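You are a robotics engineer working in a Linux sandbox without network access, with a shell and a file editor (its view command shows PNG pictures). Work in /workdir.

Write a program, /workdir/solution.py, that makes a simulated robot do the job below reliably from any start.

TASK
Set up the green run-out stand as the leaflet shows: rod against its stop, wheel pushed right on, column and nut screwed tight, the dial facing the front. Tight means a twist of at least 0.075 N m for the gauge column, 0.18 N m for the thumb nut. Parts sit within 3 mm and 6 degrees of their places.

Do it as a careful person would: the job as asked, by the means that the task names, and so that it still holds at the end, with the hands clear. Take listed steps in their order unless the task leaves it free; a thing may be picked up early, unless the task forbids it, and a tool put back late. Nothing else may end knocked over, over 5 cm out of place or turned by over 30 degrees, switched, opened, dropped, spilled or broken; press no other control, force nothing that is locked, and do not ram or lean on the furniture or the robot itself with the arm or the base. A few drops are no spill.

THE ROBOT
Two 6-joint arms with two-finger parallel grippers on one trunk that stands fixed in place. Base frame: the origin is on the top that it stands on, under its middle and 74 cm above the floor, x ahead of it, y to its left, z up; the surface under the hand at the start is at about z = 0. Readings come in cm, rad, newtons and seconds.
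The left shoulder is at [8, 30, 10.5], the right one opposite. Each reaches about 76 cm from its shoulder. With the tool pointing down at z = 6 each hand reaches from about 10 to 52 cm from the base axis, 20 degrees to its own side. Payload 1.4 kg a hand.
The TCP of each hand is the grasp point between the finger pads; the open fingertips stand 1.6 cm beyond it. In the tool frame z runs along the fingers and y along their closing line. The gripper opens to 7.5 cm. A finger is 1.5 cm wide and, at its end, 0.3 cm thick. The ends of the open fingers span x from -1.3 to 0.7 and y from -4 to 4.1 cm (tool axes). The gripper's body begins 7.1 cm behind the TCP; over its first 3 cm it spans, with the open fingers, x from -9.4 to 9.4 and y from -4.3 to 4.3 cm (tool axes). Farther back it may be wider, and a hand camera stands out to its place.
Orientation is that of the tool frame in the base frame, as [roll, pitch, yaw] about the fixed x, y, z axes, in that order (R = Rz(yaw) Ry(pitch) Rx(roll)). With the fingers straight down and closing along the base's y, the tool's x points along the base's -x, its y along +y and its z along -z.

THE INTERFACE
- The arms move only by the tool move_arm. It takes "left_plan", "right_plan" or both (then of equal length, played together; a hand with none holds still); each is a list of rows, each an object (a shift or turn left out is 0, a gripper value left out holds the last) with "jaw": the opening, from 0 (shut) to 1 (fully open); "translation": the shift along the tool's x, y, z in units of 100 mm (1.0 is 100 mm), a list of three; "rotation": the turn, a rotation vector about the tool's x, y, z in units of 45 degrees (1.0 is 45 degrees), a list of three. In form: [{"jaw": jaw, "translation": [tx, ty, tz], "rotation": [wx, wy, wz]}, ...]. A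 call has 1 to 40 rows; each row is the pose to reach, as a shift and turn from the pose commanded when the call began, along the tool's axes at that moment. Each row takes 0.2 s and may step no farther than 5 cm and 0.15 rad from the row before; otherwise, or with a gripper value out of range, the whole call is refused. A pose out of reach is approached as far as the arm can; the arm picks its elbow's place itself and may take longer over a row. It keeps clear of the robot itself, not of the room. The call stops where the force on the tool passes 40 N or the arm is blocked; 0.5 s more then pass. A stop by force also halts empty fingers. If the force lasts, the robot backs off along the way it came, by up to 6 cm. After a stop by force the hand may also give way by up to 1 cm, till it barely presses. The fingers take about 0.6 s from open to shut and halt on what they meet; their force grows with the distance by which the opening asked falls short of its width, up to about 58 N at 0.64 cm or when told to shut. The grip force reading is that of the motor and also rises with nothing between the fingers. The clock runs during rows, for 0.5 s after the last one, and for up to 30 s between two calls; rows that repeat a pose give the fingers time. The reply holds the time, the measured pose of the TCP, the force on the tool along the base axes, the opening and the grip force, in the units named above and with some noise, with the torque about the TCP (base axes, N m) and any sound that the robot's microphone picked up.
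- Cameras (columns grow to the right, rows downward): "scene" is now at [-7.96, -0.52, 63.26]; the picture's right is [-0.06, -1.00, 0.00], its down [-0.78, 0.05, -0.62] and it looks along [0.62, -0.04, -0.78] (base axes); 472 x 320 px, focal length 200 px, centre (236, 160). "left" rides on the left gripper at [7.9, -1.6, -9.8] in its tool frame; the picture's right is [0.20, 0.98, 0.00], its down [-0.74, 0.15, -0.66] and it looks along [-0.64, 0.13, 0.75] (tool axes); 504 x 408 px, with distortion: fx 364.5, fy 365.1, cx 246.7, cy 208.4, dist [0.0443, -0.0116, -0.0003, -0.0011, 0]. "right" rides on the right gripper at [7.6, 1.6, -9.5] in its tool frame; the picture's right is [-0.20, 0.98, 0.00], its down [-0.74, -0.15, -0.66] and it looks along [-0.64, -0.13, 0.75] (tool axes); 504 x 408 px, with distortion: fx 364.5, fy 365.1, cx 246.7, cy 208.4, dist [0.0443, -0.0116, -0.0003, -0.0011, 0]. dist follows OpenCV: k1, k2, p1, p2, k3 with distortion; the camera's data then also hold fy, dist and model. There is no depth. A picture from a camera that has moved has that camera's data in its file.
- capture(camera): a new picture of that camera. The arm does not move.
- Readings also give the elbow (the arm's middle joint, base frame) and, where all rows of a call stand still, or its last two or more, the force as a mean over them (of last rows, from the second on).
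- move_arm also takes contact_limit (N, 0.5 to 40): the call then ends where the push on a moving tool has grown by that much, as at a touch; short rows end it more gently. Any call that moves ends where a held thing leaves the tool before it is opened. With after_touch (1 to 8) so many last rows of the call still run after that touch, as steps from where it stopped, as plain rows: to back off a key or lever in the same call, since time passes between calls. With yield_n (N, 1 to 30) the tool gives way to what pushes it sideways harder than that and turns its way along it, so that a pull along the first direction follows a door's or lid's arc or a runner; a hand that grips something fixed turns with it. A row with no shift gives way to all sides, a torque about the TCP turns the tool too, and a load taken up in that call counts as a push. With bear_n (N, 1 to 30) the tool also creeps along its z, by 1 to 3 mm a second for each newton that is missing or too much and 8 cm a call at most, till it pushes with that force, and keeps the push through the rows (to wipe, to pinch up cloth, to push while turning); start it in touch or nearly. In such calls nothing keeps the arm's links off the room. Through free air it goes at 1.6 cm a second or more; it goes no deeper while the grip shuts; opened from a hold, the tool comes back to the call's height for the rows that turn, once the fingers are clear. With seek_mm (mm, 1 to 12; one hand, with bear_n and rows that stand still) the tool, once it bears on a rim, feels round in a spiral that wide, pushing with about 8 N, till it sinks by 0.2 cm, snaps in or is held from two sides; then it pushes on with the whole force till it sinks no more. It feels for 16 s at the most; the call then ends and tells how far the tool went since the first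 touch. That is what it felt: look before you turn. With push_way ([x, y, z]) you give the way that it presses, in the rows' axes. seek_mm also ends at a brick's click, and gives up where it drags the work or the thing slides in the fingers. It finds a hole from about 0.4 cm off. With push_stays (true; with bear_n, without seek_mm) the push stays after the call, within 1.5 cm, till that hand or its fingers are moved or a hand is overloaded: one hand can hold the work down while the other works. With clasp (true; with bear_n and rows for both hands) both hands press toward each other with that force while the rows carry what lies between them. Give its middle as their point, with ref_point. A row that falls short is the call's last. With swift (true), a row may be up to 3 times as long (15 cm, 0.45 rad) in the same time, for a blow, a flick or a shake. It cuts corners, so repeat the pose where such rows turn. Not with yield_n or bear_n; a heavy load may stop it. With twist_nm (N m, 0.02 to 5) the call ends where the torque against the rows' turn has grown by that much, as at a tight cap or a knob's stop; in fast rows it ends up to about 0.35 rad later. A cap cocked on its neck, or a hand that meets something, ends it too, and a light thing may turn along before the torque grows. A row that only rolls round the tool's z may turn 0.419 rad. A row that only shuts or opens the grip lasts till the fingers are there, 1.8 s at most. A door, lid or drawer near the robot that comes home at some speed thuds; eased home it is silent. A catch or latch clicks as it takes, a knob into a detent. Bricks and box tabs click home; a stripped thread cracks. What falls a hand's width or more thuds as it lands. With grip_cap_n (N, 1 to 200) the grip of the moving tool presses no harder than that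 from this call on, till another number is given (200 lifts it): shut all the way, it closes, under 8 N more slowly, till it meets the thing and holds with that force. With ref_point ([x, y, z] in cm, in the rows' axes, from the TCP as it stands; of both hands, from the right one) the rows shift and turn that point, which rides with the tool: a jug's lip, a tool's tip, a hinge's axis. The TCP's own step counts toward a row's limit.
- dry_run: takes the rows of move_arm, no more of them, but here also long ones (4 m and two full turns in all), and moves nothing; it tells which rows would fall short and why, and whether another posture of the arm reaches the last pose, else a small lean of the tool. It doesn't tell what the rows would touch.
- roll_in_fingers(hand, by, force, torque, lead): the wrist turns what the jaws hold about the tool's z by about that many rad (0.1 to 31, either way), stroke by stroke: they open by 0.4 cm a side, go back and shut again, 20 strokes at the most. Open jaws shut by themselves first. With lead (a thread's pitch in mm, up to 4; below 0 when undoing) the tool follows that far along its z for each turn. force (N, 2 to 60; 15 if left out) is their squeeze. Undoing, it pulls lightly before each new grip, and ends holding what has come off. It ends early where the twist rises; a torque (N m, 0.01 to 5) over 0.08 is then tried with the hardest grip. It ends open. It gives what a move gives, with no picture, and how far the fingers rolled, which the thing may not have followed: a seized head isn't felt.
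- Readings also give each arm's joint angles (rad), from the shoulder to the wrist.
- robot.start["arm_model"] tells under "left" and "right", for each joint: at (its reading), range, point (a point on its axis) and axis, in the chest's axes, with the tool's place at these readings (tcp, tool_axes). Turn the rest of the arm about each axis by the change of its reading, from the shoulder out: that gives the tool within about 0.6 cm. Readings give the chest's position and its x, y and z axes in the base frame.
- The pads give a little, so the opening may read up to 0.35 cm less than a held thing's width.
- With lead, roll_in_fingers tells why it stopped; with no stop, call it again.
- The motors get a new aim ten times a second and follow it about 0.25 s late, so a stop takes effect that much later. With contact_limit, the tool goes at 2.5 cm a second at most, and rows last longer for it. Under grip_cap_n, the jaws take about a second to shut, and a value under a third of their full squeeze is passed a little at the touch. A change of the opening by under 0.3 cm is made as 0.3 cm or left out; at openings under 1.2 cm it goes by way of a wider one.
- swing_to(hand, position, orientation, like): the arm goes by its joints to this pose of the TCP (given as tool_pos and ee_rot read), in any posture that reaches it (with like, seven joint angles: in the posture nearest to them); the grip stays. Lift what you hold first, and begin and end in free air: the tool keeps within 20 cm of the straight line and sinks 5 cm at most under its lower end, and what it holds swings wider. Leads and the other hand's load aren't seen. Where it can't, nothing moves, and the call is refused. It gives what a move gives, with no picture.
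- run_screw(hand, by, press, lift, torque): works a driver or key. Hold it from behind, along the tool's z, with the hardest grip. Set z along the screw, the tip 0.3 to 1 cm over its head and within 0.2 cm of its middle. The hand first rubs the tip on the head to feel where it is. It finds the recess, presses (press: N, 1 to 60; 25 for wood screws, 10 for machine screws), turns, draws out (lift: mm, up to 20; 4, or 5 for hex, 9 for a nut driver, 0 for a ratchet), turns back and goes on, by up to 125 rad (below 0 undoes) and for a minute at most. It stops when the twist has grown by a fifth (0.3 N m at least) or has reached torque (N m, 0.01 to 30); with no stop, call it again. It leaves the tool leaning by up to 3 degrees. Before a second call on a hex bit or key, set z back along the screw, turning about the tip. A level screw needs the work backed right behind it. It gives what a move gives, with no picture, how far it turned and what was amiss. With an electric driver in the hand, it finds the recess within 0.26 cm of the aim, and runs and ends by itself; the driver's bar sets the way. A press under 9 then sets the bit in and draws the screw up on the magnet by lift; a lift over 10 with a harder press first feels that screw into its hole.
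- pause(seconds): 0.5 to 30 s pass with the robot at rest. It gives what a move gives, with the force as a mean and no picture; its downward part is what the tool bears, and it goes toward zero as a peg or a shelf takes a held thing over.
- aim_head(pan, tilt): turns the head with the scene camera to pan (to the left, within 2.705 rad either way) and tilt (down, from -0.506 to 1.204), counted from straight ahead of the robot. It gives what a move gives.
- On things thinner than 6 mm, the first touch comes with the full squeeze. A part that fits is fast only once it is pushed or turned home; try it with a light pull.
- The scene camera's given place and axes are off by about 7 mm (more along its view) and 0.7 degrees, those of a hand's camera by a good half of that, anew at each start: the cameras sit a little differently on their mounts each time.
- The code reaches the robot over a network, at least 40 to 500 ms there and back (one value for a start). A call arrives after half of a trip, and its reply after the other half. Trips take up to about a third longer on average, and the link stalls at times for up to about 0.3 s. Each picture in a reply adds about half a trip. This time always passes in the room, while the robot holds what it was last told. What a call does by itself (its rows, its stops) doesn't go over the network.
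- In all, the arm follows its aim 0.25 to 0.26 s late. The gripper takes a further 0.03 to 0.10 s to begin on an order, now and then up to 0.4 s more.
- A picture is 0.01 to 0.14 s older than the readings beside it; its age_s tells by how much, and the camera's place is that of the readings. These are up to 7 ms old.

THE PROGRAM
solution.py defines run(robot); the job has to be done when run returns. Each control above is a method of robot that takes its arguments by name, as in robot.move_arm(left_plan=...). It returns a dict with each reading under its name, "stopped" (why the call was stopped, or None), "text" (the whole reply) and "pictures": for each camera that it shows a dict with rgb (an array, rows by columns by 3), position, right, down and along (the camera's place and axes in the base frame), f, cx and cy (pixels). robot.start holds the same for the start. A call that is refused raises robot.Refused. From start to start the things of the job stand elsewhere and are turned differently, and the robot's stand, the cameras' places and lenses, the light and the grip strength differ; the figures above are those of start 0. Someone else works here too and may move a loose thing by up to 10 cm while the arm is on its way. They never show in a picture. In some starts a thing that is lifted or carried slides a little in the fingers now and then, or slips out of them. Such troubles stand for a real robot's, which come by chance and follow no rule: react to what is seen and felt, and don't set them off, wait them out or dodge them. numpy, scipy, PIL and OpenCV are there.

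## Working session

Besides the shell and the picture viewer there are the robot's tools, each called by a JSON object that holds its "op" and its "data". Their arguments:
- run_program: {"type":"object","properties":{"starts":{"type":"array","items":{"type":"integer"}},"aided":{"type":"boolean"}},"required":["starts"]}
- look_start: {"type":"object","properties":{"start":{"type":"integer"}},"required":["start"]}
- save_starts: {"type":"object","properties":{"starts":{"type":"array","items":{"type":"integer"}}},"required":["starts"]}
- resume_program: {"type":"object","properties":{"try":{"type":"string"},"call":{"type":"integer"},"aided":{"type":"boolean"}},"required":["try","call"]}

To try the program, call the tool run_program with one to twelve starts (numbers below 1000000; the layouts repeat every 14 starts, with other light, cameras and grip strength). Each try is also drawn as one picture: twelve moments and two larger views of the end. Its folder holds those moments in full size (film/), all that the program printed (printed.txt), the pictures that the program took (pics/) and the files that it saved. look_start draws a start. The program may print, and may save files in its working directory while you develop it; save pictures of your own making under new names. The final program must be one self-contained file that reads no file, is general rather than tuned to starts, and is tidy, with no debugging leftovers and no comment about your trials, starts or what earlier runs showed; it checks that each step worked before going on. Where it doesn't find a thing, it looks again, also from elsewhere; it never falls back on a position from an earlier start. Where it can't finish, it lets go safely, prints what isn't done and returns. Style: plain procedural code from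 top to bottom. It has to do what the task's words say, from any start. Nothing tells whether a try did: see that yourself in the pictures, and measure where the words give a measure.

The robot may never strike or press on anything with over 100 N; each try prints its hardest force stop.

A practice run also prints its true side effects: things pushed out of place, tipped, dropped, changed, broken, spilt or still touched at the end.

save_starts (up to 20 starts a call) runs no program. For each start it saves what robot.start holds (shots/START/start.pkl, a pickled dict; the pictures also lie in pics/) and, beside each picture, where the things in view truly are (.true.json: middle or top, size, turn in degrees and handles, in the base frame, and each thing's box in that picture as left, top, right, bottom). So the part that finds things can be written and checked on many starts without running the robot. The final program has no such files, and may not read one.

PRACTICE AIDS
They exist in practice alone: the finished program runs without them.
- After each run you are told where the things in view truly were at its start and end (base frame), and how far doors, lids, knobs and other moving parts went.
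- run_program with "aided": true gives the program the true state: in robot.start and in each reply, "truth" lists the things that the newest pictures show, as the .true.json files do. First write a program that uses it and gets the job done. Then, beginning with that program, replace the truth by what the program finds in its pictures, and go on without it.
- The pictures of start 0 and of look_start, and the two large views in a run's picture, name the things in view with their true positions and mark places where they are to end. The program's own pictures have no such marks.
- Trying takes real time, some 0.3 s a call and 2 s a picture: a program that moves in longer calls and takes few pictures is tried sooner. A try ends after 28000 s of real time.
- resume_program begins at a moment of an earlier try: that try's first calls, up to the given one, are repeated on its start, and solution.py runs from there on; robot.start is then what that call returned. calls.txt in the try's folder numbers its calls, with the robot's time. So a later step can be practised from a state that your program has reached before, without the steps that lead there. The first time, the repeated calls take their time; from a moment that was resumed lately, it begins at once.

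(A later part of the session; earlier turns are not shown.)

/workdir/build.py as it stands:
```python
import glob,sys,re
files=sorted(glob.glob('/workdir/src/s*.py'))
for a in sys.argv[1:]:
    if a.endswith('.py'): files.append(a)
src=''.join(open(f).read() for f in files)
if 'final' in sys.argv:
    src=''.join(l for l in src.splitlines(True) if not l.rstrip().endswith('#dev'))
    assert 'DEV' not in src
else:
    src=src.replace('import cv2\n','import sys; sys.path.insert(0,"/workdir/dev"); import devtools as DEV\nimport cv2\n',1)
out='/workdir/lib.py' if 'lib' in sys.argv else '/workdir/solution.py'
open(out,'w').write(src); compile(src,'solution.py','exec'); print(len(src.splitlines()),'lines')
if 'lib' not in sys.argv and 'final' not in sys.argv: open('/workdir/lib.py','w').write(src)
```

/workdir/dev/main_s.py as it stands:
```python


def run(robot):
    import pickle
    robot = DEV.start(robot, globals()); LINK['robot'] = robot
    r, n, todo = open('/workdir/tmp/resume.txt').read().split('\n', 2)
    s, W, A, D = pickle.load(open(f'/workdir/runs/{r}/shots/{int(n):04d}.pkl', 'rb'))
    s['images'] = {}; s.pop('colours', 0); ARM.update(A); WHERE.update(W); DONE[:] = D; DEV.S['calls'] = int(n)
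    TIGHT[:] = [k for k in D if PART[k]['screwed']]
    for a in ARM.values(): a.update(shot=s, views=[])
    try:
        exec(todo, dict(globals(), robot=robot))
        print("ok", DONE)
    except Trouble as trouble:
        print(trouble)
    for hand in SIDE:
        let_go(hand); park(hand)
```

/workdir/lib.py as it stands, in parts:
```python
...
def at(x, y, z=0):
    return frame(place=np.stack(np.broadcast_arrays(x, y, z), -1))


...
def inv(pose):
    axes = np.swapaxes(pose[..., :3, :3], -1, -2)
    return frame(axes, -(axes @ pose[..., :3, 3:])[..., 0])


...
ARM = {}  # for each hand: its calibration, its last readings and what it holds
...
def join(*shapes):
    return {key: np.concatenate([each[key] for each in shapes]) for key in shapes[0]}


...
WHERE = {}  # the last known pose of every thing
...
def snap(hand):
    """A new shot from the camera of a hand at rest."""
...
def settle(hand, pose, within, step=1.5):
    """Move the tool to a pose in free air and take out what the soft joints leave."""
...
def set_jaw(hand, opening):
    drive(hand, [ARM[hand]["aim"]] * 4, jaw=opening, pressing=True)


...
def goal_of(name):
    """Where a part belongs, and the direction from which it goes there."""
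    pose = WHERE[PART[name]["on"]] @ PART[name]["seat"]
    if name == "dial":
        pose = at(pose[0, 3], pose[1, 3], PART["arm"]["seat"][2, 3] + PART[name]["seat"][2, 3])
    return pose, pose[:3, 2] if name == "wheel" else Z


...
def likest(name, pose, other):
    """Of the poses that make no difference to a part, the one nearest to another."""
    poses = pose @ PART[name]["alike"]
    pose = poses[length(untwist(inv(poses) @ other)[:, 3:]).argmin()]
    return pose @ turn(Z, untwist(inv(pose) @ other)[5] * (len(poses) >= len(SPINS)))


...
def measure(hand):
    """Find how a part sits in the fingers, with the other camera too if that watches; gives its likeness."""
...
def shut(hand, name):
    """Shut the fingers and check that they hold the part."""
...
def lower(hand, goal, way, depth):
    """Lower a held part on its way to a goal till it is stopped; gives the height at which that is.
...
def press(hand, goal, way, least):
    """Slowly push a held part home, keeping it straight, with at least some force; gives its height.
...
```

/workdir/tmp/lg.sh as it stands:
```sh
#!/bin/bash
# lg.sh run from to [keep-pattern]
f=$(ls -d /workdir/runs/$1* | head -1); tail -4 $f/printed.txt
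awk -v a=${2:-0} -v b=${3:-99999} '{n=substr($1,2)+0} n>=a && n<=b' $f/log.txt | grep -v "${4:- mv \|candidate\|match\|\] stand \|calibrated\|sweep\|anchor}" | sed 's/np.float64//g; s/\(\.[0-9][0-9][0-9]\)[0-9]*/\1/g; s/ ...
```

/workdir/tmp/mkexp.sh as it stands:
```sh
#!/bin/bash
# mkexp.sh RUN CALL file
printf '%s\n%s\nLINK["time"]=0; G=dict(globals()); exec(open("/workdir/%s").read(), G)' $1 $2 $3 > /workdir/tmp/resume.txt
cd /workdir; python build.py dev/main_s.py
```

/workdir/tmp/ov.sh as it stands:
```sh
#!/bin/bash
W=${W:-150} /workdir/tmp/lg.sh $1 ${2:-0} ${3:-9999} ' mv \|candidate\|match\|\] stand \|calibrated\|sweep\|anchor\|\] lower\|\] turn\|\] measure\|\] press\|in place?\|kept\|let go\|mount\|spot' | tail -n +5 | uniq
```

```bash
cd /workdir; grep "\] X" runs/053_start102/log.txt | sed 's/ cpu[0-9]*//; s/  */ /g' | cut -c1-170
```

```text
[238 652s] X laid [ 0.107 -0.607 -0.029] [([30.0, -23.4, 5.9], -90.0, 13), ([30.0, -10.2, 4.9], -70.0, 0)]
[240 655s] X step 0.55 [-0.002 -0.55 0.112] [-1.5 1. -3.8] [([30.0, -23.5, 6.0], -90.0, 14), ([30.0, -10.2, 4.9], -70.0, 0)]
[242 657s] X step 0.48 [ 0.008 -0.502 0.09 ] [-0.9 0.5 -2.3] [([30.0, -23.4, 6.0], -90.0, 14), ([30.0, -10.2, 4.9], -70.0, 0)]
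[244 660s] X step 0.41 [ 0.064 -0.496 0.03 ] [-1.4 0.3 -3.4] [([30.0, -23.4, 6.0], -90.0, 14), ([30.0, -10.2, 4.9], -70.0, 0)]
[246 662s] X step 0.34 [-0.023 -0.373 0.016] [ 1.6 -1.7 -0.5] [([30.0, -23.3, 6.0], -90.0, 14), ([30.0, -10.2, 4.9], -70.0, 0)]
[248 664s] X step 0.27 [ 0.019 -0.343 -0.006] [-1.5 -0.2 -2.5] [([30.0, -23.3, 6.0], -90.0, 14), ([30.0, -10.2, 4.9], -70.0, 0)]
[250 667s] X step 0.2 [ 0.167 -0.305 0.147] [ 0.1 0.4 -0.5] [([30.1, -23.2, 6.0], -90.0, 14), ([30.0, -10.2, 4.9], -70.0, 0)]
[252 669s] X step 0.13 [-0.003 -0.213 0.052] [ 0.4 -0.4 -1.8] [([30.1, -23.2, 5.9], -90.0, 14), ([30.0, -10.2, 4.9], -70.0, 0)]
[254 672s] X step 0.06 [ 0.025 -0.193 0.009] [ 1. -0.8 -1.4] [([30.0, -23.2, 5.9], -90.0, 14), ([30.0, -10.2, 4.9], -70.0, 0)]
[256 674s] X step -0.01 [ 0.047 -0.087 -0.015] [ 1.6 -0.1 -0.1] [([30.0, -23.0, 5.9], -90.0, 14), ([30.0, -10.2, 4.9], -70.0, 0)]
[258 676s] X step -0.08 [ 0.047 -0.087 -0.015] [ 1.7 -1.1 -1.1] [([30.0, -23.0, 5.9], -90.0, 14), ([30.0, -10.2, 4.9], -70.0, 0)]
[260 679s] X step -0.15 [0.009 0.046 0.007] [-0.8 -2.1 -1.8] [([30.0, -22.9, 5.9], -90.0, 14), ([30.0, -10.1, 4.9], -70.0, 0)]
[262 681s] X step -0.22 [-0.002 0.159 -0.011] [ 0.7 -1.7 -1.6] [([30.0, -22.8, 5.9], -90.0, 14), ([30.0, -10.0, 4.9], -71.0, 3)]
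[264 684s] X step -0.29 [-0.002 0.159 -0.011] [ 1.2 -0.4 -1.6] [([30.0, -22.8, 5.9], -90.0, 14), ([30.0, -10.0, 4.9], -71.0, 3)]
[266 686s] X step -0.36 [ 0.036 0.188 -0.004] [ 1.4 -1.1 -0.5] [([30.0, -22.8, 5.9], -90.0, 14), ([30.0, -10.0, 4.9], -71.0, 4)]
[268 688s] X step -0.43 [ 0.036 0.188 -0.004] [ 2.3 -1.2 -0.6] [([30.0, -22.8, 5.9], -90.0, 14), ([30.0, -10.0, 4.9], -71.0, 4)]
[270 691s] X step -0.5 [ 0.029 0.176 -0.039] [ 0.4 -2.2 0.3] [([30.0, -22.8, 5.9], -90.0, 14), ([30.0, -10.0, 4.9], -71.0, 4)]
[272 693s] X step -0.57 [ 0.005 0.176 -0.038] [ 0.4 -1.9 -1. ] [([30.0, -22.8, 5.9], -90.0, 14), ([30.0, -10.0, 4.9], -71.0, 4)]
[274 695s] X step -0.64 [ 0.003 0.178 -0.033] [-1.6 -1.6 -1. ] [([30.0, -22.8, 5.9], -90.0, 14), ([30.0, -10.0, 4.9], -71.0, 4)]
[276 698s] X step -0.71 [ 0.003 0.178 -0.033] [-2. -0.9 -0.8] [([30.0, -22.8, 5.9], -90.0, 14), ([30.0, -10.0, 4.9], -71.0, 4)]
[278 700s] X step -0.78 [ 0.023 0.185 -0.049] [-0.4 -3.1 -1.3] [([30.0, -22.8, 5.9], -90.0, 14), ([30.0, -10.0, 4.9], -71.0, 4)]
[280 703s] X step -0.85 [ 0.01 0.193 -0.063] [-1.5 -3.2 -0.3] [([30.0, -22.8, 5.9], -90.0, 14), ([30.0, -10.0, 4.9], -71.0, 4)]
[282 705s] X step -0.92 [-0.001 0.193 -0.06 ] [-4.6 -2.5 -1.6] [([30.0, -22.8, 5.9], -90.0, 14), ([30.0, -10.0, 4.9], -71.0, 4)]
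[284 708s] X eased [ 0.038 0.041 -0.044] [ 0.4 0.3 -0.8] [([30.0, -22.8, 6.0], -90.0, 14), ([30.0, -10.1, 4.9], -71.0, 3)]
[286 710s] X opened [([30.0, -22.9, 5.9], -90.0, 11), ([30.0, -10.1, 4.9], -71.0, 1)]
```

```bash
cd /workdir && cat > tmp/exp2.py <<'EOF'
def tr():
    T = DEV.S['truth']
    return [(T[k]['centre'], T[k]['yaw'], T[k].get('tilt')) for k in ('rod', 'stop')]
hand = 'right'; arm = ARM[hand]
measure(hand)
seat = likest('rod', goal_of('rod')[0], WHERE['rod']); goal = at(0, -0.55) @ seat
settle(hand, at(0, 0, 2.8) @ goal @ inv(arm['grip']), 0.15)
plain = drive
def spy(*a, **k):
    r = plain(*a, **k); snap('left')
    DEV.say('X  ', WHERE['rod'][:3, 3] - seat[:3, 3], arm['force'], round(arm['opening'], 2), tr()); return r
real = press.__globals__
for cycle in range(14):
    lower(hand, goal, Z, 1.6)
    DEV.say('X cycle', cycle)
    real['drive'] = spy
    press(hand, seat, -Y, 2)
    spy(hand, list(np.linspace(arm["aim"], arm["q"], 6)[1:]), pressing=True)
    arm['holds'] = None
    set_jaw(hand, 2.6)
    real['drive'] = plain
    c = DEV.S['truth']['rod']['centre']; s = DEV.S['truth']['stop']
    if abs(c[1] + 22.9) > 4 or s['tilt'] > 10 or abs(c[2] - 5.9) > 0.3: break
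    arm['aim'] = arm['q']
    WHERE['rod'] = at(0, c[1] + 22.95) @ seat
    settle(hand, WHERE['rod'] @ inv(arm['grip']), 0.1, 0.7)
    shut(hand, 'rod')
    settle(hand, at(0, 0, 0.8) @ goal @ inv(arm['grip']), 0.15)
EOF
tmp/mkexp.sh 052_start102 225 tmp/exp2.py
```

```text
2208 lines
```

{"op": "resume_program", "data": {"try": "052_start102", "call": 225, "aided": true}}

```text
start 102: the program ran to its end; ended at 1006 s after 214 calls; force stops 0; side effects: none; picture: runs/054_start102/film.png
truly, at the start (base frame, cm): test rod middle [47.4, 11.9, 3.2], turned -101.0 degrees; leaflet middle [56.4, -28.6, 13.3], turned -88.0 degrees; cradle board middle [44.0, 12.5, 1.6], turned -101.0 degrees
truly, at the end (base frame, cm): dowelled vee block middle [30.0, -30.5, 4.5], turned -90.0 degrees; dowelled vee block middle [30.0, -16.5, 4.5], turned 90.0 degrees; end stop middle [27.8, -10.9, 3.8], turned -75.0 degrees; test rod middle [30.0, -69.2, 0.6], turned -88.0 degrees; height sleeve middle [35.5, -68.2, 2.5], turned 5.0 degrees; dial gauge middle [22.7, -63.5, 1.0], turned -20.0 degrees; gauge column middle [27.7, -54.6, 5.1], turned -104.0 degrees; leaflet middle [56.4, -28.6, 13.3], turned -88.0 degrees; gauge board middle [42.9, -58.7, 2.8], turned -109.0 degrees
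ok ['vee', 'second vee', 'stop']
```

```bash
cd /workdir; grep "\] X" runs/054_start102/log.txt | sed 's/ cpu[0-9]*//; s/  */ /g' | cut -c1-170
```

```text
[237 653s] X cycle 0
[239 656s] X [ 0.029 -0.173 0.255] [-0.7 0.1 -2.3] 1.21 [([30.0, -23.1, 6.0], -90.0, 14), ([30.0, -10.2, 4.9], -70.0, 0)]
[241 660s] X [0.023 0.083 0.215] [ 0.1 -0.1 -1.7] 1.21 [([30.0, -22.9, 6.0], -90.0, 14), ([30.0, -10.1, 4.9], -71.0, 1)]
[243 664s] X [0.022 0.197 0.019] [ 0.9 -1.7 -1.6] 1.21 [([30.0, -22.8, 5.9], -90.0, 14), ([30.0, -10.0, 4.9], -71.0, 4)]
[245 669s] X [ 0.015 0.236 -0.006] [-5. -1.8 -4.4] 1.21 [([30.0, -22.8, 6.0], -90.0, 14), ([30.0, -10.0, 4.9], -71.0, 4)]
[247 671s] X [ 0.125 0.099 -0.04 ] [-0.5 0.1 -1.2] 1.21 [([30.0, -22.8, 6.0], -90.0, 14), ([30.0, -10.0, 4.9], -70.0, 4)]
[249 674s] X [ 0.125 0.099 -0.04 ] [ 0.8 0.1 -0.5] 2.57 [([30.0, -22.8, 5.9], -90.0, 11), ([30.0, -10.0, 4.9], -70.0, 3)]
[262 695s] X cycle 1
[264 698s] X [-0.114 -0.049 0.342] [ 0. -0.1 0.1] 1.21 [([29.9, -23.0, 6.0], -90.0, 11), ([30.0, -10.1, 4.9], -71.0, 0)]
[266 702s] X [-0.077 0.254 0.188] [-0.3 -0.5 -2.5] 1.21 [([29.9, -22.8, 6.0], -90.0, 11), ([30.0, -10.0, 4.9], -71.0, 4)]
[268 707s] X [0.034 0.282 0.002] [ 0.8 -2.3 -0.9] 1.21 [([30.0, -22.8, 5.9], -90.0, 12), ([30.0, -10.0, 4.9], -71.0, 4)]
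[270 711s] X [ 0.017 0.312 -0.022] [-0.5 -3.8 -1.1] 1.21 [([30.0, -22.8, 6.0], -90.0, 11), ([30.0, -10.0, 4.9], -71.0, 4)]
[272 714s] X [ 0.063 0.249 -0.071] [-1.2 -0.5 -0.8] 1.21 [([29.9, -22.8, 6.0], -90.0, 11), ([30.0, -10.0, 4.9], -71.0, 4)]
[274 716s] X [ 0.063 0.249 -0.071] [-0.3 0.1 -0.9] 2.57 [([30.0, -22.8, 5.9], -90.0, 11), ([30.0, -10.0, 4.9], -71.0, 3)]
[284 733s] X cycle 2
[286 736s] X [-0.17 -0.151 0.14 ] [-0.6 0.3 -2.3] 1.21 [([29.9, -23.1, 6.0], -89.0, 11), ([30.0, -10.1, 4.9], -71.0, 0)]
[288 740s] X [-0.229 0.166 0.186] [-0.4 -1.2 -2.6] 1.21 [([29.9, -22.8, 6.0], -89.0, 12), ([30.0, -10.1, 4.9], -71.0, 2)]
[290 744s] X [-0.016 0.256 -0.007] [ 0. -2. -2.6] 1.21 [([29.9, -22.8, 6.0], -90.0, 12), ([30.0, -10.0, 4.9], -71.0, 5)]
[292 748s] X [ 0.002 0.295 -0.018] [ 0.9 -2.8 -1.2] 1.21 [([30.0, -22.8, 6.0], -90.0, 12), ([30.0, -10.0, 4.9], -71.0, 5)]
[294 751s] X [-0.074 0.241 -0.079] [ 0.4 -0.4 -1.9] 1.21 [([30.0, -22.8, 6.0], -90.0, 11), ([30.0, -10.0, 4.9], -71.0, 5)]
[296 754s] X [-0.074 0.241 -0.079] [ 0.8 -0.7 -1.6] 2.57 [([30.0, -22.8, 5.9], -90.0, 11), ([30.0, -10.0, 4.9], -71.0, 4)]
[305 769s] X cycle 3
[307 772s] X [-0.14 -0.052 0.339] [-0.4 -0.4 -3.4] 1.21 [([29.9, -23.0, 6.1], -89.0, 11), ([30.0, -10.1, 4.9], -71.0, 0)]
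[309 776s] X [-0.03 0.233 0.235] [-0.8 -1.2 -1.4] 1.21 [([30.0, -22.8, 6.0], -90.0, 11), ([30.0, -10.0, 4.9], -71.0, 4)]
[311 781s] X [-0.01 0.241 0.051] [-0.3 -2.5 -2.1] 1.21 [([29.9, -22.8, 6.0], -90.0, 11), ([30.0, -10.0, 4.9], -71.0, 4)]
[313 785s] X [ 0.013 0.266 -0.018] [-2.2 -2.3 -2.1] 1.21 [([29.9, -22.8, 6.0], -90.0, 11), ([30.0, -10.0, 4.9], -71.0, 4)]
[315 788s] X [ 0.08 0.124 -0.016] [ 0.8 -0.5 -2.7] 1.21 [([30.0, -22.8, 6.1], -90.0, 11), ([30.0, -10.0, 4.9], -71.0, 3)]
[317 790s] X [ 0.08 0.124 -0.016] [ 0. 0.6 -0.1] 2.57 [([30.0, -22.9, 5.9], -90.0, 11), ([30.0, -10.1, 4.9], -71.0, 1)]
[325 804s] X cycle 4
[327 807s] X [-0.037 -0.291 0.268] [ 0.7 -0.3 -2.9] 1.21 [([30.0, -23.3, 6.0], -89.0, 11), ([30.0, -10.1, 4.9], -72.0, 0)]
[329 811s] X [-0.091 -0.063 0.275] [ 0.1 -0.5 -2.2] 1.21 [([30.0, -23.1, 6.0], -89.0, 11), ([30.0, -10.1, 4.9], -72.0, 0)]
[331 816s] X [-0.058 0.281 0.201] [-1.3 -0.9 -2.9] 1.21 [([29.9, -22.8, 6.0], -90.0, 12), ([30.0, -10.0, 4.9], -72.0, 4)]
[333 818s] X [0.001 0.116 0.047] [-3. -0.3 -3.6] 1.21 [([30.0, -22.9, 6.0], -90.0, 11), ([30.0, -10.1, 4.9], -72.0, 1)]
[335 821s] X [0.001 0.116 0.047] [ 0.4 0.1 -1.5] 2.57 [([30.0, -22.9, 5.9], -90.0, 11), ([30.0, -10.1, 4.9], -72.0, 0)]
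[345 837s] X cycle 5
[347 841s] X [-0.069 -0.113 0.182] [-2.4 -0.6 -2.4] 1.21 [([30.0, -23.3, 5.9], -90.0, 10), ([30.0, -10.1, 4.9], -72.0, 0)]
[349 845s] X [-0.077 0.156 0.191] [-0.5 -0.8 -1.9] 1.21 [([30.0, -23.0, 5.9], -90.0, 11), ([30.0, -10.1, 4.9], -72.0, 0)]
[351 849s] X [-0.005 0.357 0.116] [ 1.3 -2. -1. ] 1.21 [([30.0, -22.8, 5.9], -90.0, 11), ([30.0, -10.0, 4.9], -72.0, 4)]
[353 853s] X [0.009 0.409 0.079] [-1.2 -4.8 -0.9] 1.21 [([29.9, -22.8, 5.9], -90.0, 11), ([30.0, -10.0, 4.9], -72.0, 4)]
[355 856s] X [0.045 0.356 0.071] [-3.9 -1.2 -3.7] 1.21 [([29.9, -22.8, 5.9], -90.0, 11), ([30.0, -10.0, 4.9], -72.0, 4)]
[357 859s] X [0.045 0.356 0.071] [1.6 0. 0.2] 2.57 [([30.0, -22.8, 5.9], -90.0, 11), ([30.0, -10.0, 4.9], -72.0, 4)]
[365 872s] X cycle 6
[367 875s] X [-0.131 -0.259 0.248] [-1. -0.5 -2.9] 1.21 [([29.9, -23.4, 6.0], -90.0, 11), ([30.0, -10.1, 4.9], -73.0, 0)]
[369 880s] X [-0.156 0.414 0.65 ] [ 0. -3.1 -4.4] 1.21 [([29.9, -22.8, 6.1], -90.0, 12), ([30.0, -10.0, 4.9], -73.0, 4)]
[371 882s] X [-0.177 0.321 0.561] [ 0.3 -1. -3.3] 1.21 [([29.9, -22.8, 6.1], -89.0, 11), ([30.0, -10.0, 4.9], -73.0, 3)]
[373 885s] X [-0.177 0.321 0.561] [-0.5 0.5 -1.9] 2.57 [([30.0, -22.9, 5.9], -90.0, 11), ([30.0, -10.1, 4.9], -73.0, 1)]
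[383 901s] X cycle 7
[385 905s] X [-0.119 -0.084 0.418] [-0.8 -0.5 -3. ] 1.21 [([30.0, -23.0, 6.1], -89.0, 12), ([30.0, -10.1, 4.9], -74.0, 0)]
[387 909s] X [0.059 0.24 0.304] [ 0.3 -1.2 -2.2] 1.21 [([30.0, -22.7, 6.1], -90.0, 12), ([30.0, -10.0, 4.9], -73.0, 5)]
[389 913s] X [ 0.088 0.243 -0.053] [ 1.4 -1.9 -1.4] 1.21 [([30.0, -22.8, 6.0], -90.0, 11), ([30.0, -10.0, 4.9], -73.0, 5)]
[391 917s] X [ 0.091 0.275 -0.03 ] [-0.5 -3.3 -1.6] 1.21 [([30.0, -22.8, 6.0], -90.0, 11), ([30.0, -10.0, 4.9], -73.0, 5)]
[393 920s] X [ 0.113 0.184 -0.074] [-0.3 -0.2 -2.5] 1.21 [([30.0, -22.8, 6.0], -90.0, 11), ([30.0, -10.0, 4.9], -73.0, 4)]
[395 923s] X [ 0.113 0.184 -0.074] [ 0.2 0.9 -0.9] 2.57 [([30.0, -22.8, 5.9], -90.0, 11), ([30.0, -10.0, 4.9], -73.0, 3)]
[405 939s] X cycle 8
[407 943s] X [-0.167 -0.021 0.353] [-0.7 0.4 -3.5] 1.21 [([29.9, -23.0, 6.0], -90.0, 11), ([30.0, -10.1, 4.9], -74.0, 0)]
[409 947s] X [-0.003 0.282 0.23 ] [ 1.4 -1.9 -0.8] 1.21 [([30.0, -22.8, 6.0], -90.0, 12), ([30.0, -10.0, 4.9], -74.0, 4)]
[411 951s] X [0.02 0.294 0.105] [ 0.1 -3. -0.6] 1.21 [([30.0, -22.8, 5.9], -90.0, 12), ([30.0, -10.0, 4.9], -74.0, 4)]
[413 955s] X [0.037 0.359 0.077] [-0.1 -3.5 -0.9] 1.21 [([29.9, -22.8, 5.9], -90.0, 11), ([30.0, -10.0, 4.9], -74.0, 4)]
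[415 958s] X [0.113 0.206 0.025] [-4. 0.5 -4. ] 1.21 [([29.9, -22.8, 6.0], -91.0, 12), ([30.0, -10.0, 4.9], -74.0, 4)]
[417 961s] X [0.113 0.206 0.025] [ 1.6 -0.6 -0.9] 2.57 [([30.0, -22.8, 5.9], -90.0, 11), ([30.0, -10.0, 4.9], -74.0, 4)]
[426 976s] X cycle 9
[428 979s] X [-0.073 -0.272 0.098] [ 0.2 0.6 -3.9] 1.21 [([30.0, -23.3, 5.9], -90.0, 11), ([30.0, -10.1, 4.9], -75.0, 0)]
[430 983s] X [-0.127 0.326 0.541] [ 0. -2. -1.5] 1.21 [([29.9, -22.8, 6.1], -90.0, 12), ([30.0, -10.0, 4.9], -75.0, 4)]
[432 986s] X [-0.047 0.226 0.512] [ 2.1 -0.6 -2.3] 1.21 [([30.0, -22.8, 6.1], -90.0, 11), ([30.0, -10.0, 4.9], -75.0, 4)]
[434 989s] X [-0.047 0.226 0.512] [ 1.5 -0.1 -0.6] 2.57 [([30.0, -69.2, 0.6], -88.0, 10), ([27.8, -10.9, 3.8], -75.0, 112)]
```

```bash
cd /workdir && for r in runs/046_* runs/052_start10[59] runs/039_*; do [ -f $r/log.txt ] || continue; echo "== $r"; python - $r <<'EOF'
import sys,re
L=open(sys.argv[1]+'/log.txt').read().split('\n')
cur=None;out=[]
for l in L:
    m=re.search(r'\] inserted (\w+( vee)?) (\d) (\S+)',l)
    if m:
        cur=m.group(1)
        if cur in('wheel','rod'): out.append(f'\n  {cur} ins {m.group(4)}:')
    m=re.search(r'\] press (\S+) (\S+) \[([^\]]*)\] \[([^\]]*)\]',l)
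    if m and cur in('wheel','rod'):
        p=[float(x) for x in m.group(3).split()]; a=[float(x) for x in m.group(4).split()]
        out.append(f' F{float(m.group(1)):.0f} h{float(m.group(2)):.2f} z{p[2]:.2f} p{a[0]:.2f};')
print(''.join(out).strip('\n'))
EOF
done | cut -c1-260
```

```text
== runs/046_start29
  rod ins -0.012: F2 h0.40 z0.14 p0.01; F3 h-0.14 z0.28 p0.02;
  wheel ins -0.16: F2 h-0.12 z0.01 p0.01; F3 h-0.19 z0.05 p0.01; F5 h-0.28 z0.04 p0.01; F8 h-0.36 z0.06 p0.00;
== runs/046_start30

== runs/046_start32
  rod ins 0.014: F2 h0.30 z0.13 p0.01; F1 h0.05 z0.15 p0.01; F1 h-0.07 z0.05 p-0.01; F3 h-0.12 z0.07 p-0.00;
  wheel ins -0.152: F2 h-0.10 z0.01 p0.00; F3 h-0.18 z-0.07 p0.02; F5 h-0.24 z-0.05 p0.01; F8 h-0.31 z0.03 p0.01;
== runs/046_start36
  rod ins -0.057: F2 h0.31 z0.29 p0.01; F1 h0.09 z0.13 p0.01; F3 h-0.17 z0.03 p0.00;
  wheel ins -0.204: F2 h-0.18 z0.00 p0.01; F3 h-0.26 z0.01 p0.02; F5 h-0.35 z-0.01 p0.02; F8 h-0.40 z-0.00 p0.01;
== runs/046_start41
  rod ins -0.138: F2 h0.11 z0.26 p0.01; F1 h-0.19 z0.05 p0.00; F1 h-0.54 z0.03 p0.00;
  rod ins 0.063: F2 h-0.85 z0.03 p0.01;
  rod ins -0.091: F2 h0.70 z0.17 p0.01; F3 h0.05 z0.24 p0.02;
  wheel ins -0.326: F2 h-0.30 z0.10 p-0.01; F3 h-0.39 z0.11 p0.01; F5 h-0.43 z0.07 p0.01; F8 h-0.48 z0.06 p0.00;
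== runs/046_start51
  rod ins -0.047: F2 h-0.07 z0.40 p0.01; F1 h-0.17 z0.03 p-0.01; F3 h-0.32 z0.07 p-0.01;
  wheel ins -0.184: F2 h-0.17 z0.00 p0.00; F3 h-0.21 z-0.00 p0.00; F5 h-0.33 z-0.03 p0.01; F8 h-0.46 z-0.11 p0.00;
== runs/052_start105
  rod ins -0.137: F2 h0.48 z0.18 p0.01; F3 h-0.15 z0.32 p0.02;
  wheel ins -0.294: F2 h-0.28 z0.01 p0.00; F3 h-0.35 z-0.02 p0.01; F5 h-0.45 z0.00 p0.00; F8 h-0.54 z-0.06 p0.00;
== runs/052_start109
  rod ins -0.161: F2 h0.11 z0.29 p0.02; F1 h-0.07 z0.10 p0.01; F3 h-0.30 z-0.01 p0.00;
  wheel ins -0.056: F2 h-0.01 z-0.06 p0.02; F3 h-0.09 z-0.06 p0.02; F5 h-0.23 z-0.06 p0.01; F8 h-0.29 z-0.09 p0.00;
== runs/039_start24
  rod ins -0.058: F2 h0.42 z0.18 p0.01; F3 h-0.04 z0.23 p0.01;
  wheel ins -0.203: F2 h-0.19 z-0.02 p0.01; F3 h-0.29 z-0.03 p0.01; F5 h-0.37 z0.04 p0.01; F8 h-0.39 z0.05 p-0.00;
== runs/039_start25
  rod ins -0.08: F2 h0.28 z0.18 p0.01; F3 h-0.22 z0.36 p0.02;
  wheel ins -0.16: F2 h-0.04 z-0.03 p0.01; F3 h-0.19 z-0.00 p0.02; F5 h-0.31 z-0.04 p0.01; F8 h-0.39 z-0.03 p0.00;
== runs/039_start26
  rod ins -0.059: F2 h0.42 z0.08 p0.00; F3 h-0.15 z0.30 p0.02;
  wheel ins -0.237: F2 h-0.22 z0.03 p-0.01; F3 h-0.30 z0.04 p0.01; F5 h-0.40 z0.03 p0.01; F8 h-0.45 z0.00 p0.01;
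== runs/039_start27
  rod ins -0.055: F2 h0.14 z0.21 p0.01; F3 h-0.14 z0.19 p0.01;
  wheel ins -0.204: F2 h-0.12 z-0.01 p0.01; F3 h-0.17 z0.01 p0.01; F5 h-0.30 z0.03 p0.01; F8 h-0.41 z0.03 p0.00;
== runs/039_start28
  rod ins -0.129: F2 h0.34 z0.34 p0.01; F3 h-0.19 z0.40 p0.02;
  wheel ins -0.281: F2 h-0.18 z-0.07 p0.01; F3 h-0.28 z-0.01 p0.01; F5 h-0.44 z-0.06 p0.01; F8 h-0.52 z-0.02 p0.00;
== runs/039_start37
  rod ins -0.033: F2 h0.27 z0.24 p0.01; F3 h-0.12 z0.18 p0.01;
  wheel ins -0.59: F2 h-0.61 z-0.06 p0.01; F3 h-0.71 z-0.07 p0.01; F5 h-0.95 z-0.01 p0.01; F8 h-1.21 z0.08 p0.00;
  wheel ins -0.803: F2 h-0.73 z0.08 p0.01; F3 h-0.79 z0.09 p0.01; F5 h-0.85 z0.12 p0.02; F8 h-0.90 z0.13 p0.01;
  wheel ins -0.542: F2 h-0.65 z0.00 p0.00; F3 h-0.76 z0.07 p0.01; F5 h-0.80 z0.10 p0.00; F8 h-0.90 z0.11 p0.00;
  wheel ins -0.684: F2 h-0.73 z0.08 p0.00; F3 h-0.78 z0.09 p0.01; F5 h-0.85 z0.10 p0.01; F8 h-0.90 z0.11 p0.01;
  wheel ins -0.536: F2 h-0.68 z0.04 p0.01; F3 h-0.87 z0.12 p0.01; F5 h-0.97 z0.14 p0.00; F8 h-1.03 z0.18 p-0.00;
  wheel ins -0.616: F2 h-0.62 z0.10 p0.01; F3 h-0.79 z0.10 p0.01; F5 h-0.86 z0.11 p0.01; F8 h-0.93 z0.18 p0.00;
  wheel ins -0.601: F2 h-0.78 z0.11 p0.01; F3 h-0.89 z0.11 p0.01; F5 h-0.95 z0.11 p0.01; F8 h-1.00 z0.19 p0.00;
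  wheel ins -0.478: F2 h-0.68 z0.14 p0.01; F3 h-0.96 z0.14 p0.01; F5 h-1.06 z0.15 p-0.00; F8 h-1.11 z0.17 p0.00;
  wheel ins -0.769: F2 h-0.69 z0.11 p-0.00; F3 h-0.78 z0.08 p0.01; F5 h-0.83 z0.12 p0.01; F8 h-0.90 z0.14 p0.00;
  wheel ins -0.758: F2 h-0.77 z0.01 p-0.00; F3 h-0.91 z0.12 p0.01; F5 h-1.01 z0.16 p0.01; F8 h-1.09 z0.22 p0.01;
  wheel ins -0.795: F2 h-0.81 z0.06 p-0.00; F3 h-0.92 z0.12 p0.01; F5 h-0.98 z0.14 p0.01; F8 h-1.01 z0.17 p0.00;
  wheel ins -0.697: F2 h-0.70 z0.03 p0.00; F3 h-0.74 z0.09 p0.01; F5 h-0.79 z0.09 p0.01; F8 h-0.85 z0.12 p0.00;
```

```bash
cd /workdir && W=150 tmp/ov.sh 052_start105 290 450 | grep '^\['; grep "\] turn\|\] stroke" runs/052_start105/log.txt | sed 's/ cpu[0-9]*//; s/  */ /g' | awk '{print $1,$3,$4,$5,"tw",$7,"astray",$12,$13,$14,$15,$16,$17}' | awk 'NR%2==1' | cut -c1-110; for r in runs/046_* runs/052_* runs/039_*; do echo $r $(grep "\] turn" $r/log.txt | sed 's/.*astray //' | awk '{if($1>m)m=$1} END{print m}') $(grep "\] look column" $r/log.txt | awk '{printf "%s ",$6}'); done
```

```text
[295 706s] look wheel 0.497 [ 0.033 -9.717 5.838 1.416 0.839 -0.8 ] ((0.097), (0.030))
[299 715s] look column 0.535 [-16.966 -19.63 1.473 1.671 0.204 0.183] ((0.204), (0.028))
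[299 715s] plan column False [] 10.762 right [-15.421 -24.55 2.137 -2.302 1.861 0.795] [ -9.909 -44.283 0. 0. 0. 1.806]
[301 735s] stand-off column 0.501 0.071 0.005 [-16.99 -19.693 1.479 1.676 0.203 0.181]
[305 741s] gripped column 1.09 1.2
[306 742s] no route right [ 0.239 -0.068 2.628 1.018 2.488 -1.165]
[307 750s] no route right [ 0.239 -0.068 2.628 1.018 2.488 -1.165]
[307 750s] trouble the right arm finds no free way
[309 757s] held column [ -7.855 -29.771 2.307 0.224 -0.179 1.721]
[324 782s] look column 0.627 [ -9.47 -30.575 -0.018 -0.002 -0.006 0.504] ((0.415), (0.006))
[324 782s] plan column False [] 1.938 right [ -9.623 -30.813 6.249 -1.468 2.601 0.128] False
[326 789s] stand-off column 0.578 0.116 0.006 [ -9.598 -30.624 -0.018 -0. -0. 0.601]
[329 795s] gripped column 1.09 1.2
[334 806s] held column [ 7.119 -0.04 5.277 -0.002 -0.013 1.044]
[347 823s] inserted column 0 0.44
[348 826s] stroke 1.5 -2.1
[358 847s] gripped column 1.09 1.2
[371 874s] gripped column 1.12 1.2
[386 902s] gripped column 1.12 1.2
[405 933s] gripped column 1.12 1.2
[422 962s] gripped column 1.12 1.2
[439 993s] look column 0.595 [ 7.001 -0.018 2.264 -0.002 0.002 0.034] ((0.066), (0.010))
[348 stroke 1.5 -2.1 tw  astray      
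[350 turn 1.3 -1.3 tw 0.044 astray 0.173 0.414 1.09 [53.0, [2.6, 12.8]]
[352 turn 2.1 -2.1 tw 0.063 astray 0.114 0.398 1.09 [7.0, [2.6, 12.8]]
[360 turn 3.277 0.323 tw 0.11 astray 0.197 0.375 1.09 [-60.0, [2.5, 12.7]]
[362 turn 4.384 -0.784 tw 0.141 astray 0.182 0.353 1.09 [-124.0, [2.5, 12.7]]
[364 turn 5.426 -1.826 tw 0.111 astray 0.149 0.332 1.09 [175.0, [2.5, 12.7]]
[372 turn 6.19 1.01 tw 0.083 astray 0.076 0.317 1.12 [132.0, [2.5, 12.7]]
[374 turn 7.126 0.074 tw 0.148 astray 0.207 0.298 1.12 [78.0, [2.5, 12.7]]
[376 turn 8.007 -0.807 tw 0.124 astray 0.19 0.281 1.12 [28.0, [2.4, 12.6]]
[378 turn 8.836 -1.636 tw 0.129 astray 0.164 0.264 1.12 [-20.0, [2.4, 12.6]]
[387 turn 9.617 1.116 tw 0.041 astray 0.061 0.249 1.12 [-65.0, [2.4, 12.6]]
[389 turn 10.352 0.381 tw 0.007 astray 0.192 0.234 1.12 [-107.0, [2.4, 12.6]]
[391 turn 11.043 -0.311 tw 0.038 astray 0.276 0.22 1.12 [-147.0, [2.4, 12.6]]
[393 turn 11.694 -0.961 tw 0.052 astray 0.199 0.207 1.12 [176.0, [2.4, 12.6]]
[395 turn 12.307 -1.574 tw 0.028 astray 0.171 0.195 1.12 [141.0, [2.4, 12.6]]
[397 turn 12.833 -2.1 tw 0.076 astray 0.099 0.185 1.12 [111.0, [2.3, 12.5]]
[407 turn 13.433 0.9 tw 0.059 astray 0.023 0.173 1.12 [76.0, [2.3, 12.5]]
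[409 turn 14.033 0.3 tw 0.041 astray 0.13 0.161 1.12 [42.0, [2.3, 12.5]]
[411 turn 14.633 -0.3 tw 0.053 astray 0.121 0.149 1.12 [8.0, [2.3, 12.5]]
[413 turn 15.233 -0.9 tw 0.042 astray 0.234 0.137 1.12 [-26.0, [2.3, 12.5]]
[415 turn 15.833 -1.5 tw 0.055 astray 0.127 0.125 1.12 [-61.0, [2.3, 12.5]]
[417 turn 16.433 -2.1 tw 0.08 astray 0.225 0.113 1.12 [-95.0, [2.3, 12.5]]
[424 turn 17.033 0.9 tw 0.063 astray 0.155 0.101 1.12 [-129.0, [2.3, 12.5]]
[426 turn 17.633 0.3 tw 0.087 astray 0.226 0.089 1.12 [-162.0, [2.2, 12.4]]
[428 turn 18.233 -0.3 tw 0.081 astray 0.208 0.077 1.12 [163.0, [2.2, 12.4]]
[430 turn 18.833 -0.9 tw 0.202 astray 0.217 0.065 1.12 [132.0, [2.2, 12.4]]
runs/046_start29 0.252 0.504 0.664 0.628
runs/046_start30
runs/046_start32 0.293 0.659 0.636
runs/046_start36 0.268 0.593 0.645
runs/046_start41 0.234 0.631 0.692
runs/046_start51 0.385 0.648 0.634
runs/052_start102
runs/052_start105 0.285 0.535 0.627 0.595
runs/052_start109 0.229 0.531 0.495 0.586 0.562
runs/039_start24 0.331 0.494 0.473 0.639 0.549
runs/039_start25 0.348 0.423 0.486 0.628 0.644
runs/039_start26 0.433 0.59 0.601 0.66 0.629 0.629 0.567 0.65
runs/039_start27 0.349 0.661 0.64
runs/039_start28 0.332 0.504 0.653 0.661
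runs/039_start37
```

```bash
cd /workdir && python - <<'EOF'
for r,a,b in (('051_start105',325,394),('052_start105',330,400)):
    L=[l.split() for l in open(f'runs/{r}/calls.txt') if l[0].isdigit()]
    T={int(l[0]):(float(l[1]),l[3]) for l in L}
    print(r,' '.join(f"{n}:{T[n][0]-T[n-1][0]:.1f}{'c' if T[n][1]=='capture' else ''}" for n in range(a,b)))
EOF
sed -n '/^def plan/,$p' src/s8a_plan.py | tail -22; sed -n '/^def agreement/,/^def fit/p' src/s4_vision.py; sed -n '/^def prepared\|^def gradients\|^def slopes/,/^def /p' src/s4_vision.py; grep -n "^def " src/s4_vision.py
```

```text
051_start105 325:7.9 326:0.2c 327:3.5 328:0.2c 329:9.3 330:0.2c 331:1.4 332:1.1 333:1.1 334:1.6 335:1.1 336:1.7 337:1.7 338:6.4 339:5.9 340:0.1c 341:0.4c 342:1.4 343:1.3 344:1.3 345:1.2 346:1.3 347:1.3 348:1.3 349:1.3 350:1.3 351:1.3 352:3.7 353:1.9 354:1.3 355:1.0 356:1.7 357:7.3 358:1.1 359:1.1 360:1.6 361:1.9 362:1.9 363:2.0 364:1.9 365:1.8 366:2.0 367:2.0 368:1.8 369:2.1 370:1.6 371:2.0 372:1.5 373:1.7 374:2.0 375:2.2 376:2.2 377:1.7 378:1.6 379:2.2 380:2.0 381:2.2 382:1.7 383:1.6 384:2.0 385:1.9 386:1.7 387:1.5 388:1.8 389:1.7 390:2.5 391:3.3 392:5.2 393:0.2c
052_start105 330:1.7 331:5.3 332:4.8 333:0.1c 334:0.4c 335:1.4 336:1.1 337:1.1 338:1.1 339:1.3 340:1.2 341:1.3 342:1.3 343:1.3 344:1.3 345:1.2 346:1.3 347:1.3 348:2.7 349:2.0 350:1.9 351:1.8 352:1.3 353:1.1 354:1.7 355:7.3 356:1.1 357:1.0 358:1.7 359:2.0 360:1.9 361:1.9 362:2.1 363:1.9 364:1.8 365:1.3 366:1.1 367:1.7 368:7.3 369:1.1 370:1.1 371:1.6 372:1.9 373:2.0 374:1.9 375:1.9 376:1.9 377:1.9 378:1.2 379:1.3 380:1.1 381:1.7 382:7.3 383:1.1 384:1.1 385:1.0 386:1.7 387:1.3 388:1.5 389:1.4 390:1.4 391:1.3 392:1.3 393:1.3 394:1.3 395:1.2 396:1.3 397:1.3 398:1.1 399:1.7
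    """
    costs, alike = PART[name]["costs"], PART[name]["alike"]
    picks = {hand: pick_options(hand, name, without) for hand in SIDE}
    if min(totals.min() for totals, _ in picks.values()) > 4.5 and not engaged(name):
        picks = {hand: pick_options(hand, name, without, True) for hand in SIDE}
    if name == "dial" and engaged(name):
        plans = [cheapest(hand, swivel_costs(hand, *picks[hand]), picks[hand][1]) for hand in SIDE]
        return min(plans, key=lambda each: each["cost"])
    plans = [cheapest(hand, seat_options(hand, name, totals, without=without)[0], tools, extra=np.inf if aside else 0)
             for hand, (totals, tools) in picks.items()]
    for tilted, enough in ((False, 5.5), (True, 16)):
        if min(each["cost"] for each in plans) < enough or engaged(name):
            break
        seats = {hand: seat_options(hand, name, costs, without=without)[0] for hand in SIDE}
        for place in free_places(name, 24) + nearer_places(name, 8):
            after = min(options(hand, name, place @ alike, LIFT, seats[hand], None, without, 40)[0].min()
                        for hand in SIDE)
            after = min(after, remoteness(name, place)) + (7 if name == "dial" and abs(place[2, 0]) < 0.5 else 1)
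            for hand, (totals, tools) in picks.items():
                placed = place_options(hand, name, place, totals, None, without, tilted, 40)[0]
                plans.append(cheapest(hand, placed, tools, place, after))
    return min(plans, key=lambda each: each["cost"])
def agreement(shot, form, poses, bodies=None, blur=0):
    """How well a shape's edges match a shot at each of many poses in the camera's frame, all close to the first."""
    points, _, normals = outline(shot, form, poses[0], bodies)
    count = len(points)
    if count < 8:
        return np.zeros(len(poses)), 0
    points, normals = points[::count // 110 + 1], normals[::count // 110 + 1]
    found = sample(filtered(shot, blur), project(shot, apply(poses.astype(np.float32), points.astype(np.float32))))
    wanted = np.c_[normals[:, 0] ** 2 - normals[:, 1] ** 2, 2 * normals[:, 0] * normals[:, 1]]
    return found.reshape(len(poses), -1) @ wanted.ravel().astype(np.float32) / len(points), count
6:def table_colour(shots):
14:def filtered(shot, key):
43:def coloured(shot, colour):
64:def project(shot, points):
75:def framed(shot, points):
81:def sample(image, pixels):
86:def furniture(without=()):
94:def screens(shot, without=()):
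108:def in_sight(shot, points, bodies):
115:def outline(shot, form, pose, bodies=None):
131:def nearest_edges(shot, pixels, normals, reach):
149:def fit(terms, spread, reaches, x=None):
179:def agreement(shot, form, poses, bodies=None, blur=0):
```

View /workdir/runs/051_start105/film.png

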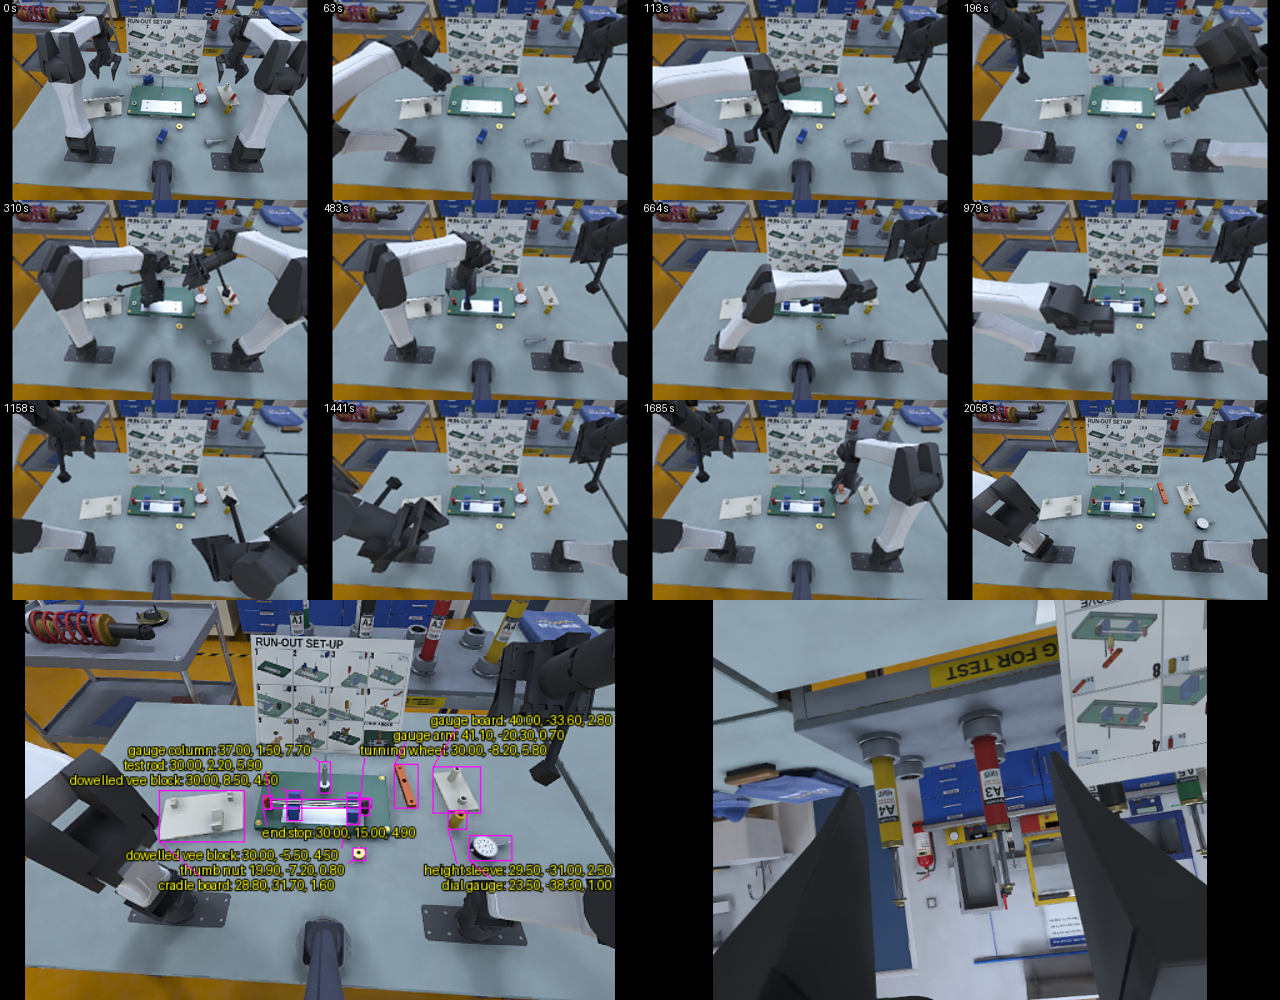

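```bash
cd /workdir && cat > solution.py <<'EOF'
def run(robot):
    import pickle
    s = robot.start
    print(s["text"][:1500])
    print([t for t in s.get("truth") or [] if "column" in t["name"]])
    for cam in ("left", "right"):
        r = robot.capture(camera=cam)
        print([t for t in r.get("truth") or [] if "column" in t["name"]])
EOF
```

```text
(no output)
```

{"op": "resume_program", "data": {"try": "051_start105", "call": 376, "aided": true}}

```text
start 105: the program ran to its end; ended at 861 s after 2 calls; force stops 6, the hardest at 40 N; side effects: ro column is still touched; picture: runs/055_start105/film.png
truly, at the start (base frame, cm): dowelled vee block middle [47.6, 9.9, 2.3], turned -155.0 degrees; dowelled vee block middle [14.5, 0.5, 2.3], turned 64.0 degrees; end stop middle [36.1, -34.3, 3.7], turned -80.0 degrees; test rod middle [32.2, 32.5, 3.2], turned -78.0 degrees; turning wheel middle [26.5, 27.1, 4.2], turned -78.0 degrees; height sleeve middle [29.5, -31.0, 2.5], turned -172.0 degrees; gauge arm middle [41.1, -20.3, 0.7], turned -81.0 degrees; dial gauge middle [37.3, -19.6, 2.4], turned 58.0 degrees; gauge column middle [14.2, -23.0, 0.9], turned -137.0 degrees; thumb nut middle [19.9, -7.2, 0.8], turned 99.0 degrees; gauge board middle [40.1, -33.7, 2.8], turned -80.0 degrees; cradle board middle [28.8, 31.7, 1.6], turned -78.0 degrees; leaflet middle [62.2, 1.4, 13.3], turned -90.0 degrees
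truly, at the end (base frame, cm): dowelled vee block middle [30.0, -5.5, 4.5], turned -90.0 degrees; dowelled vee block middle [30.0, 8.5, 4.5], turned 90.0 degrees; end stop middle [30.0, 15.0, 4.9], turned -67.0 degrees; test rod middle [30.0, 2.2, 5.9], turned -90.0 degrees; turning wheel middle [30.0, -8.2, 5.8], turned -90.0 degrees; gauge arm middle [41.1, -20.3, 0.7], turned -81.0 degrees; dial gauge middle [37.3, -19.6, 2.4], turned 58.0 degrees; gauge column middle [37.0, 1.5, 7.6], turned 163.0 degrees; thumb nut middle [19.9, -7.2, 0.8], turned 99.0 degrees; leaflet middle [62.2, 1.4, 13.3], turned -90.0 degrees; cradle board middle [28.8, 31.7, 1.6], turned -78.0 degrees
time: 860.2
left_tool_pos: [31.05, 30.04, 31.09]
left_ee_rot: [3.14, 0.738, -3.141]
left_ft_force: [0.2, -0.2, -0.4]
left_torque: [0.01, 0.01, 0.0]
left_grip_width: 7.49
left_gripper_force: 0.1
left_joint angles: [0.0, -0.346, 0.0, 1.445, 1.306, 1.573, 0.0]
left_elbow: [-0.99, 29.99, 35.3]
right_tool_pos: [36.14, 1.77, 8.5]
right_ee_rot: [-3.115, 0.391, 3.14]
right_ft_force: [2.7, 0.8, 0.8]
right_torque: [0.45, -0.06, -0.02]
right_grip_width: 1.14
right_gripper_force: 56.5
right_joint angles: [0.857, 0.541, 0.0, 1.285, 1.072, 1.881, 0.826]
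right_elbow: [16.2, -18.2, 33.1]
left joints allow a turn about the tool's z of: [2.269, -2.269]
chest position: [0.01, 0.0, 10.48]
chest axes: [[1.0, 0.0, 0.0], [0.0, 1.0, 0.0], [0.0, 0.0, 1.0]]
head pan, tilt: [0.056, 0.951]
stops so far: 6, the hardest at 40 N
[{'name': 'gauge column', 'centre': [37.0, 1.5, 7.6], 'size': [2.6, 2.6, 10.2], 'yaw': 163.0, 'tilt': 0, 'foot_top_z': [2.5, 12.7]}]
[{'name': 'gauge column', 'centre': [37.0, 1.5, 7.6], 'size': [2.6, 2.6, 10.2], 'yaw': 163.0, 'tilt': 0, 'foot_top_z': [2.5, 12.7]}]
[{'name': 'gauge column', 'centre': [37.0, 1.5, 7.6], 'size': [2.6, 2.6, 10.2], 'yaw': 163.0, 'tilt': 0, 'foot_top_z': [2.5, 12.7]}]
```

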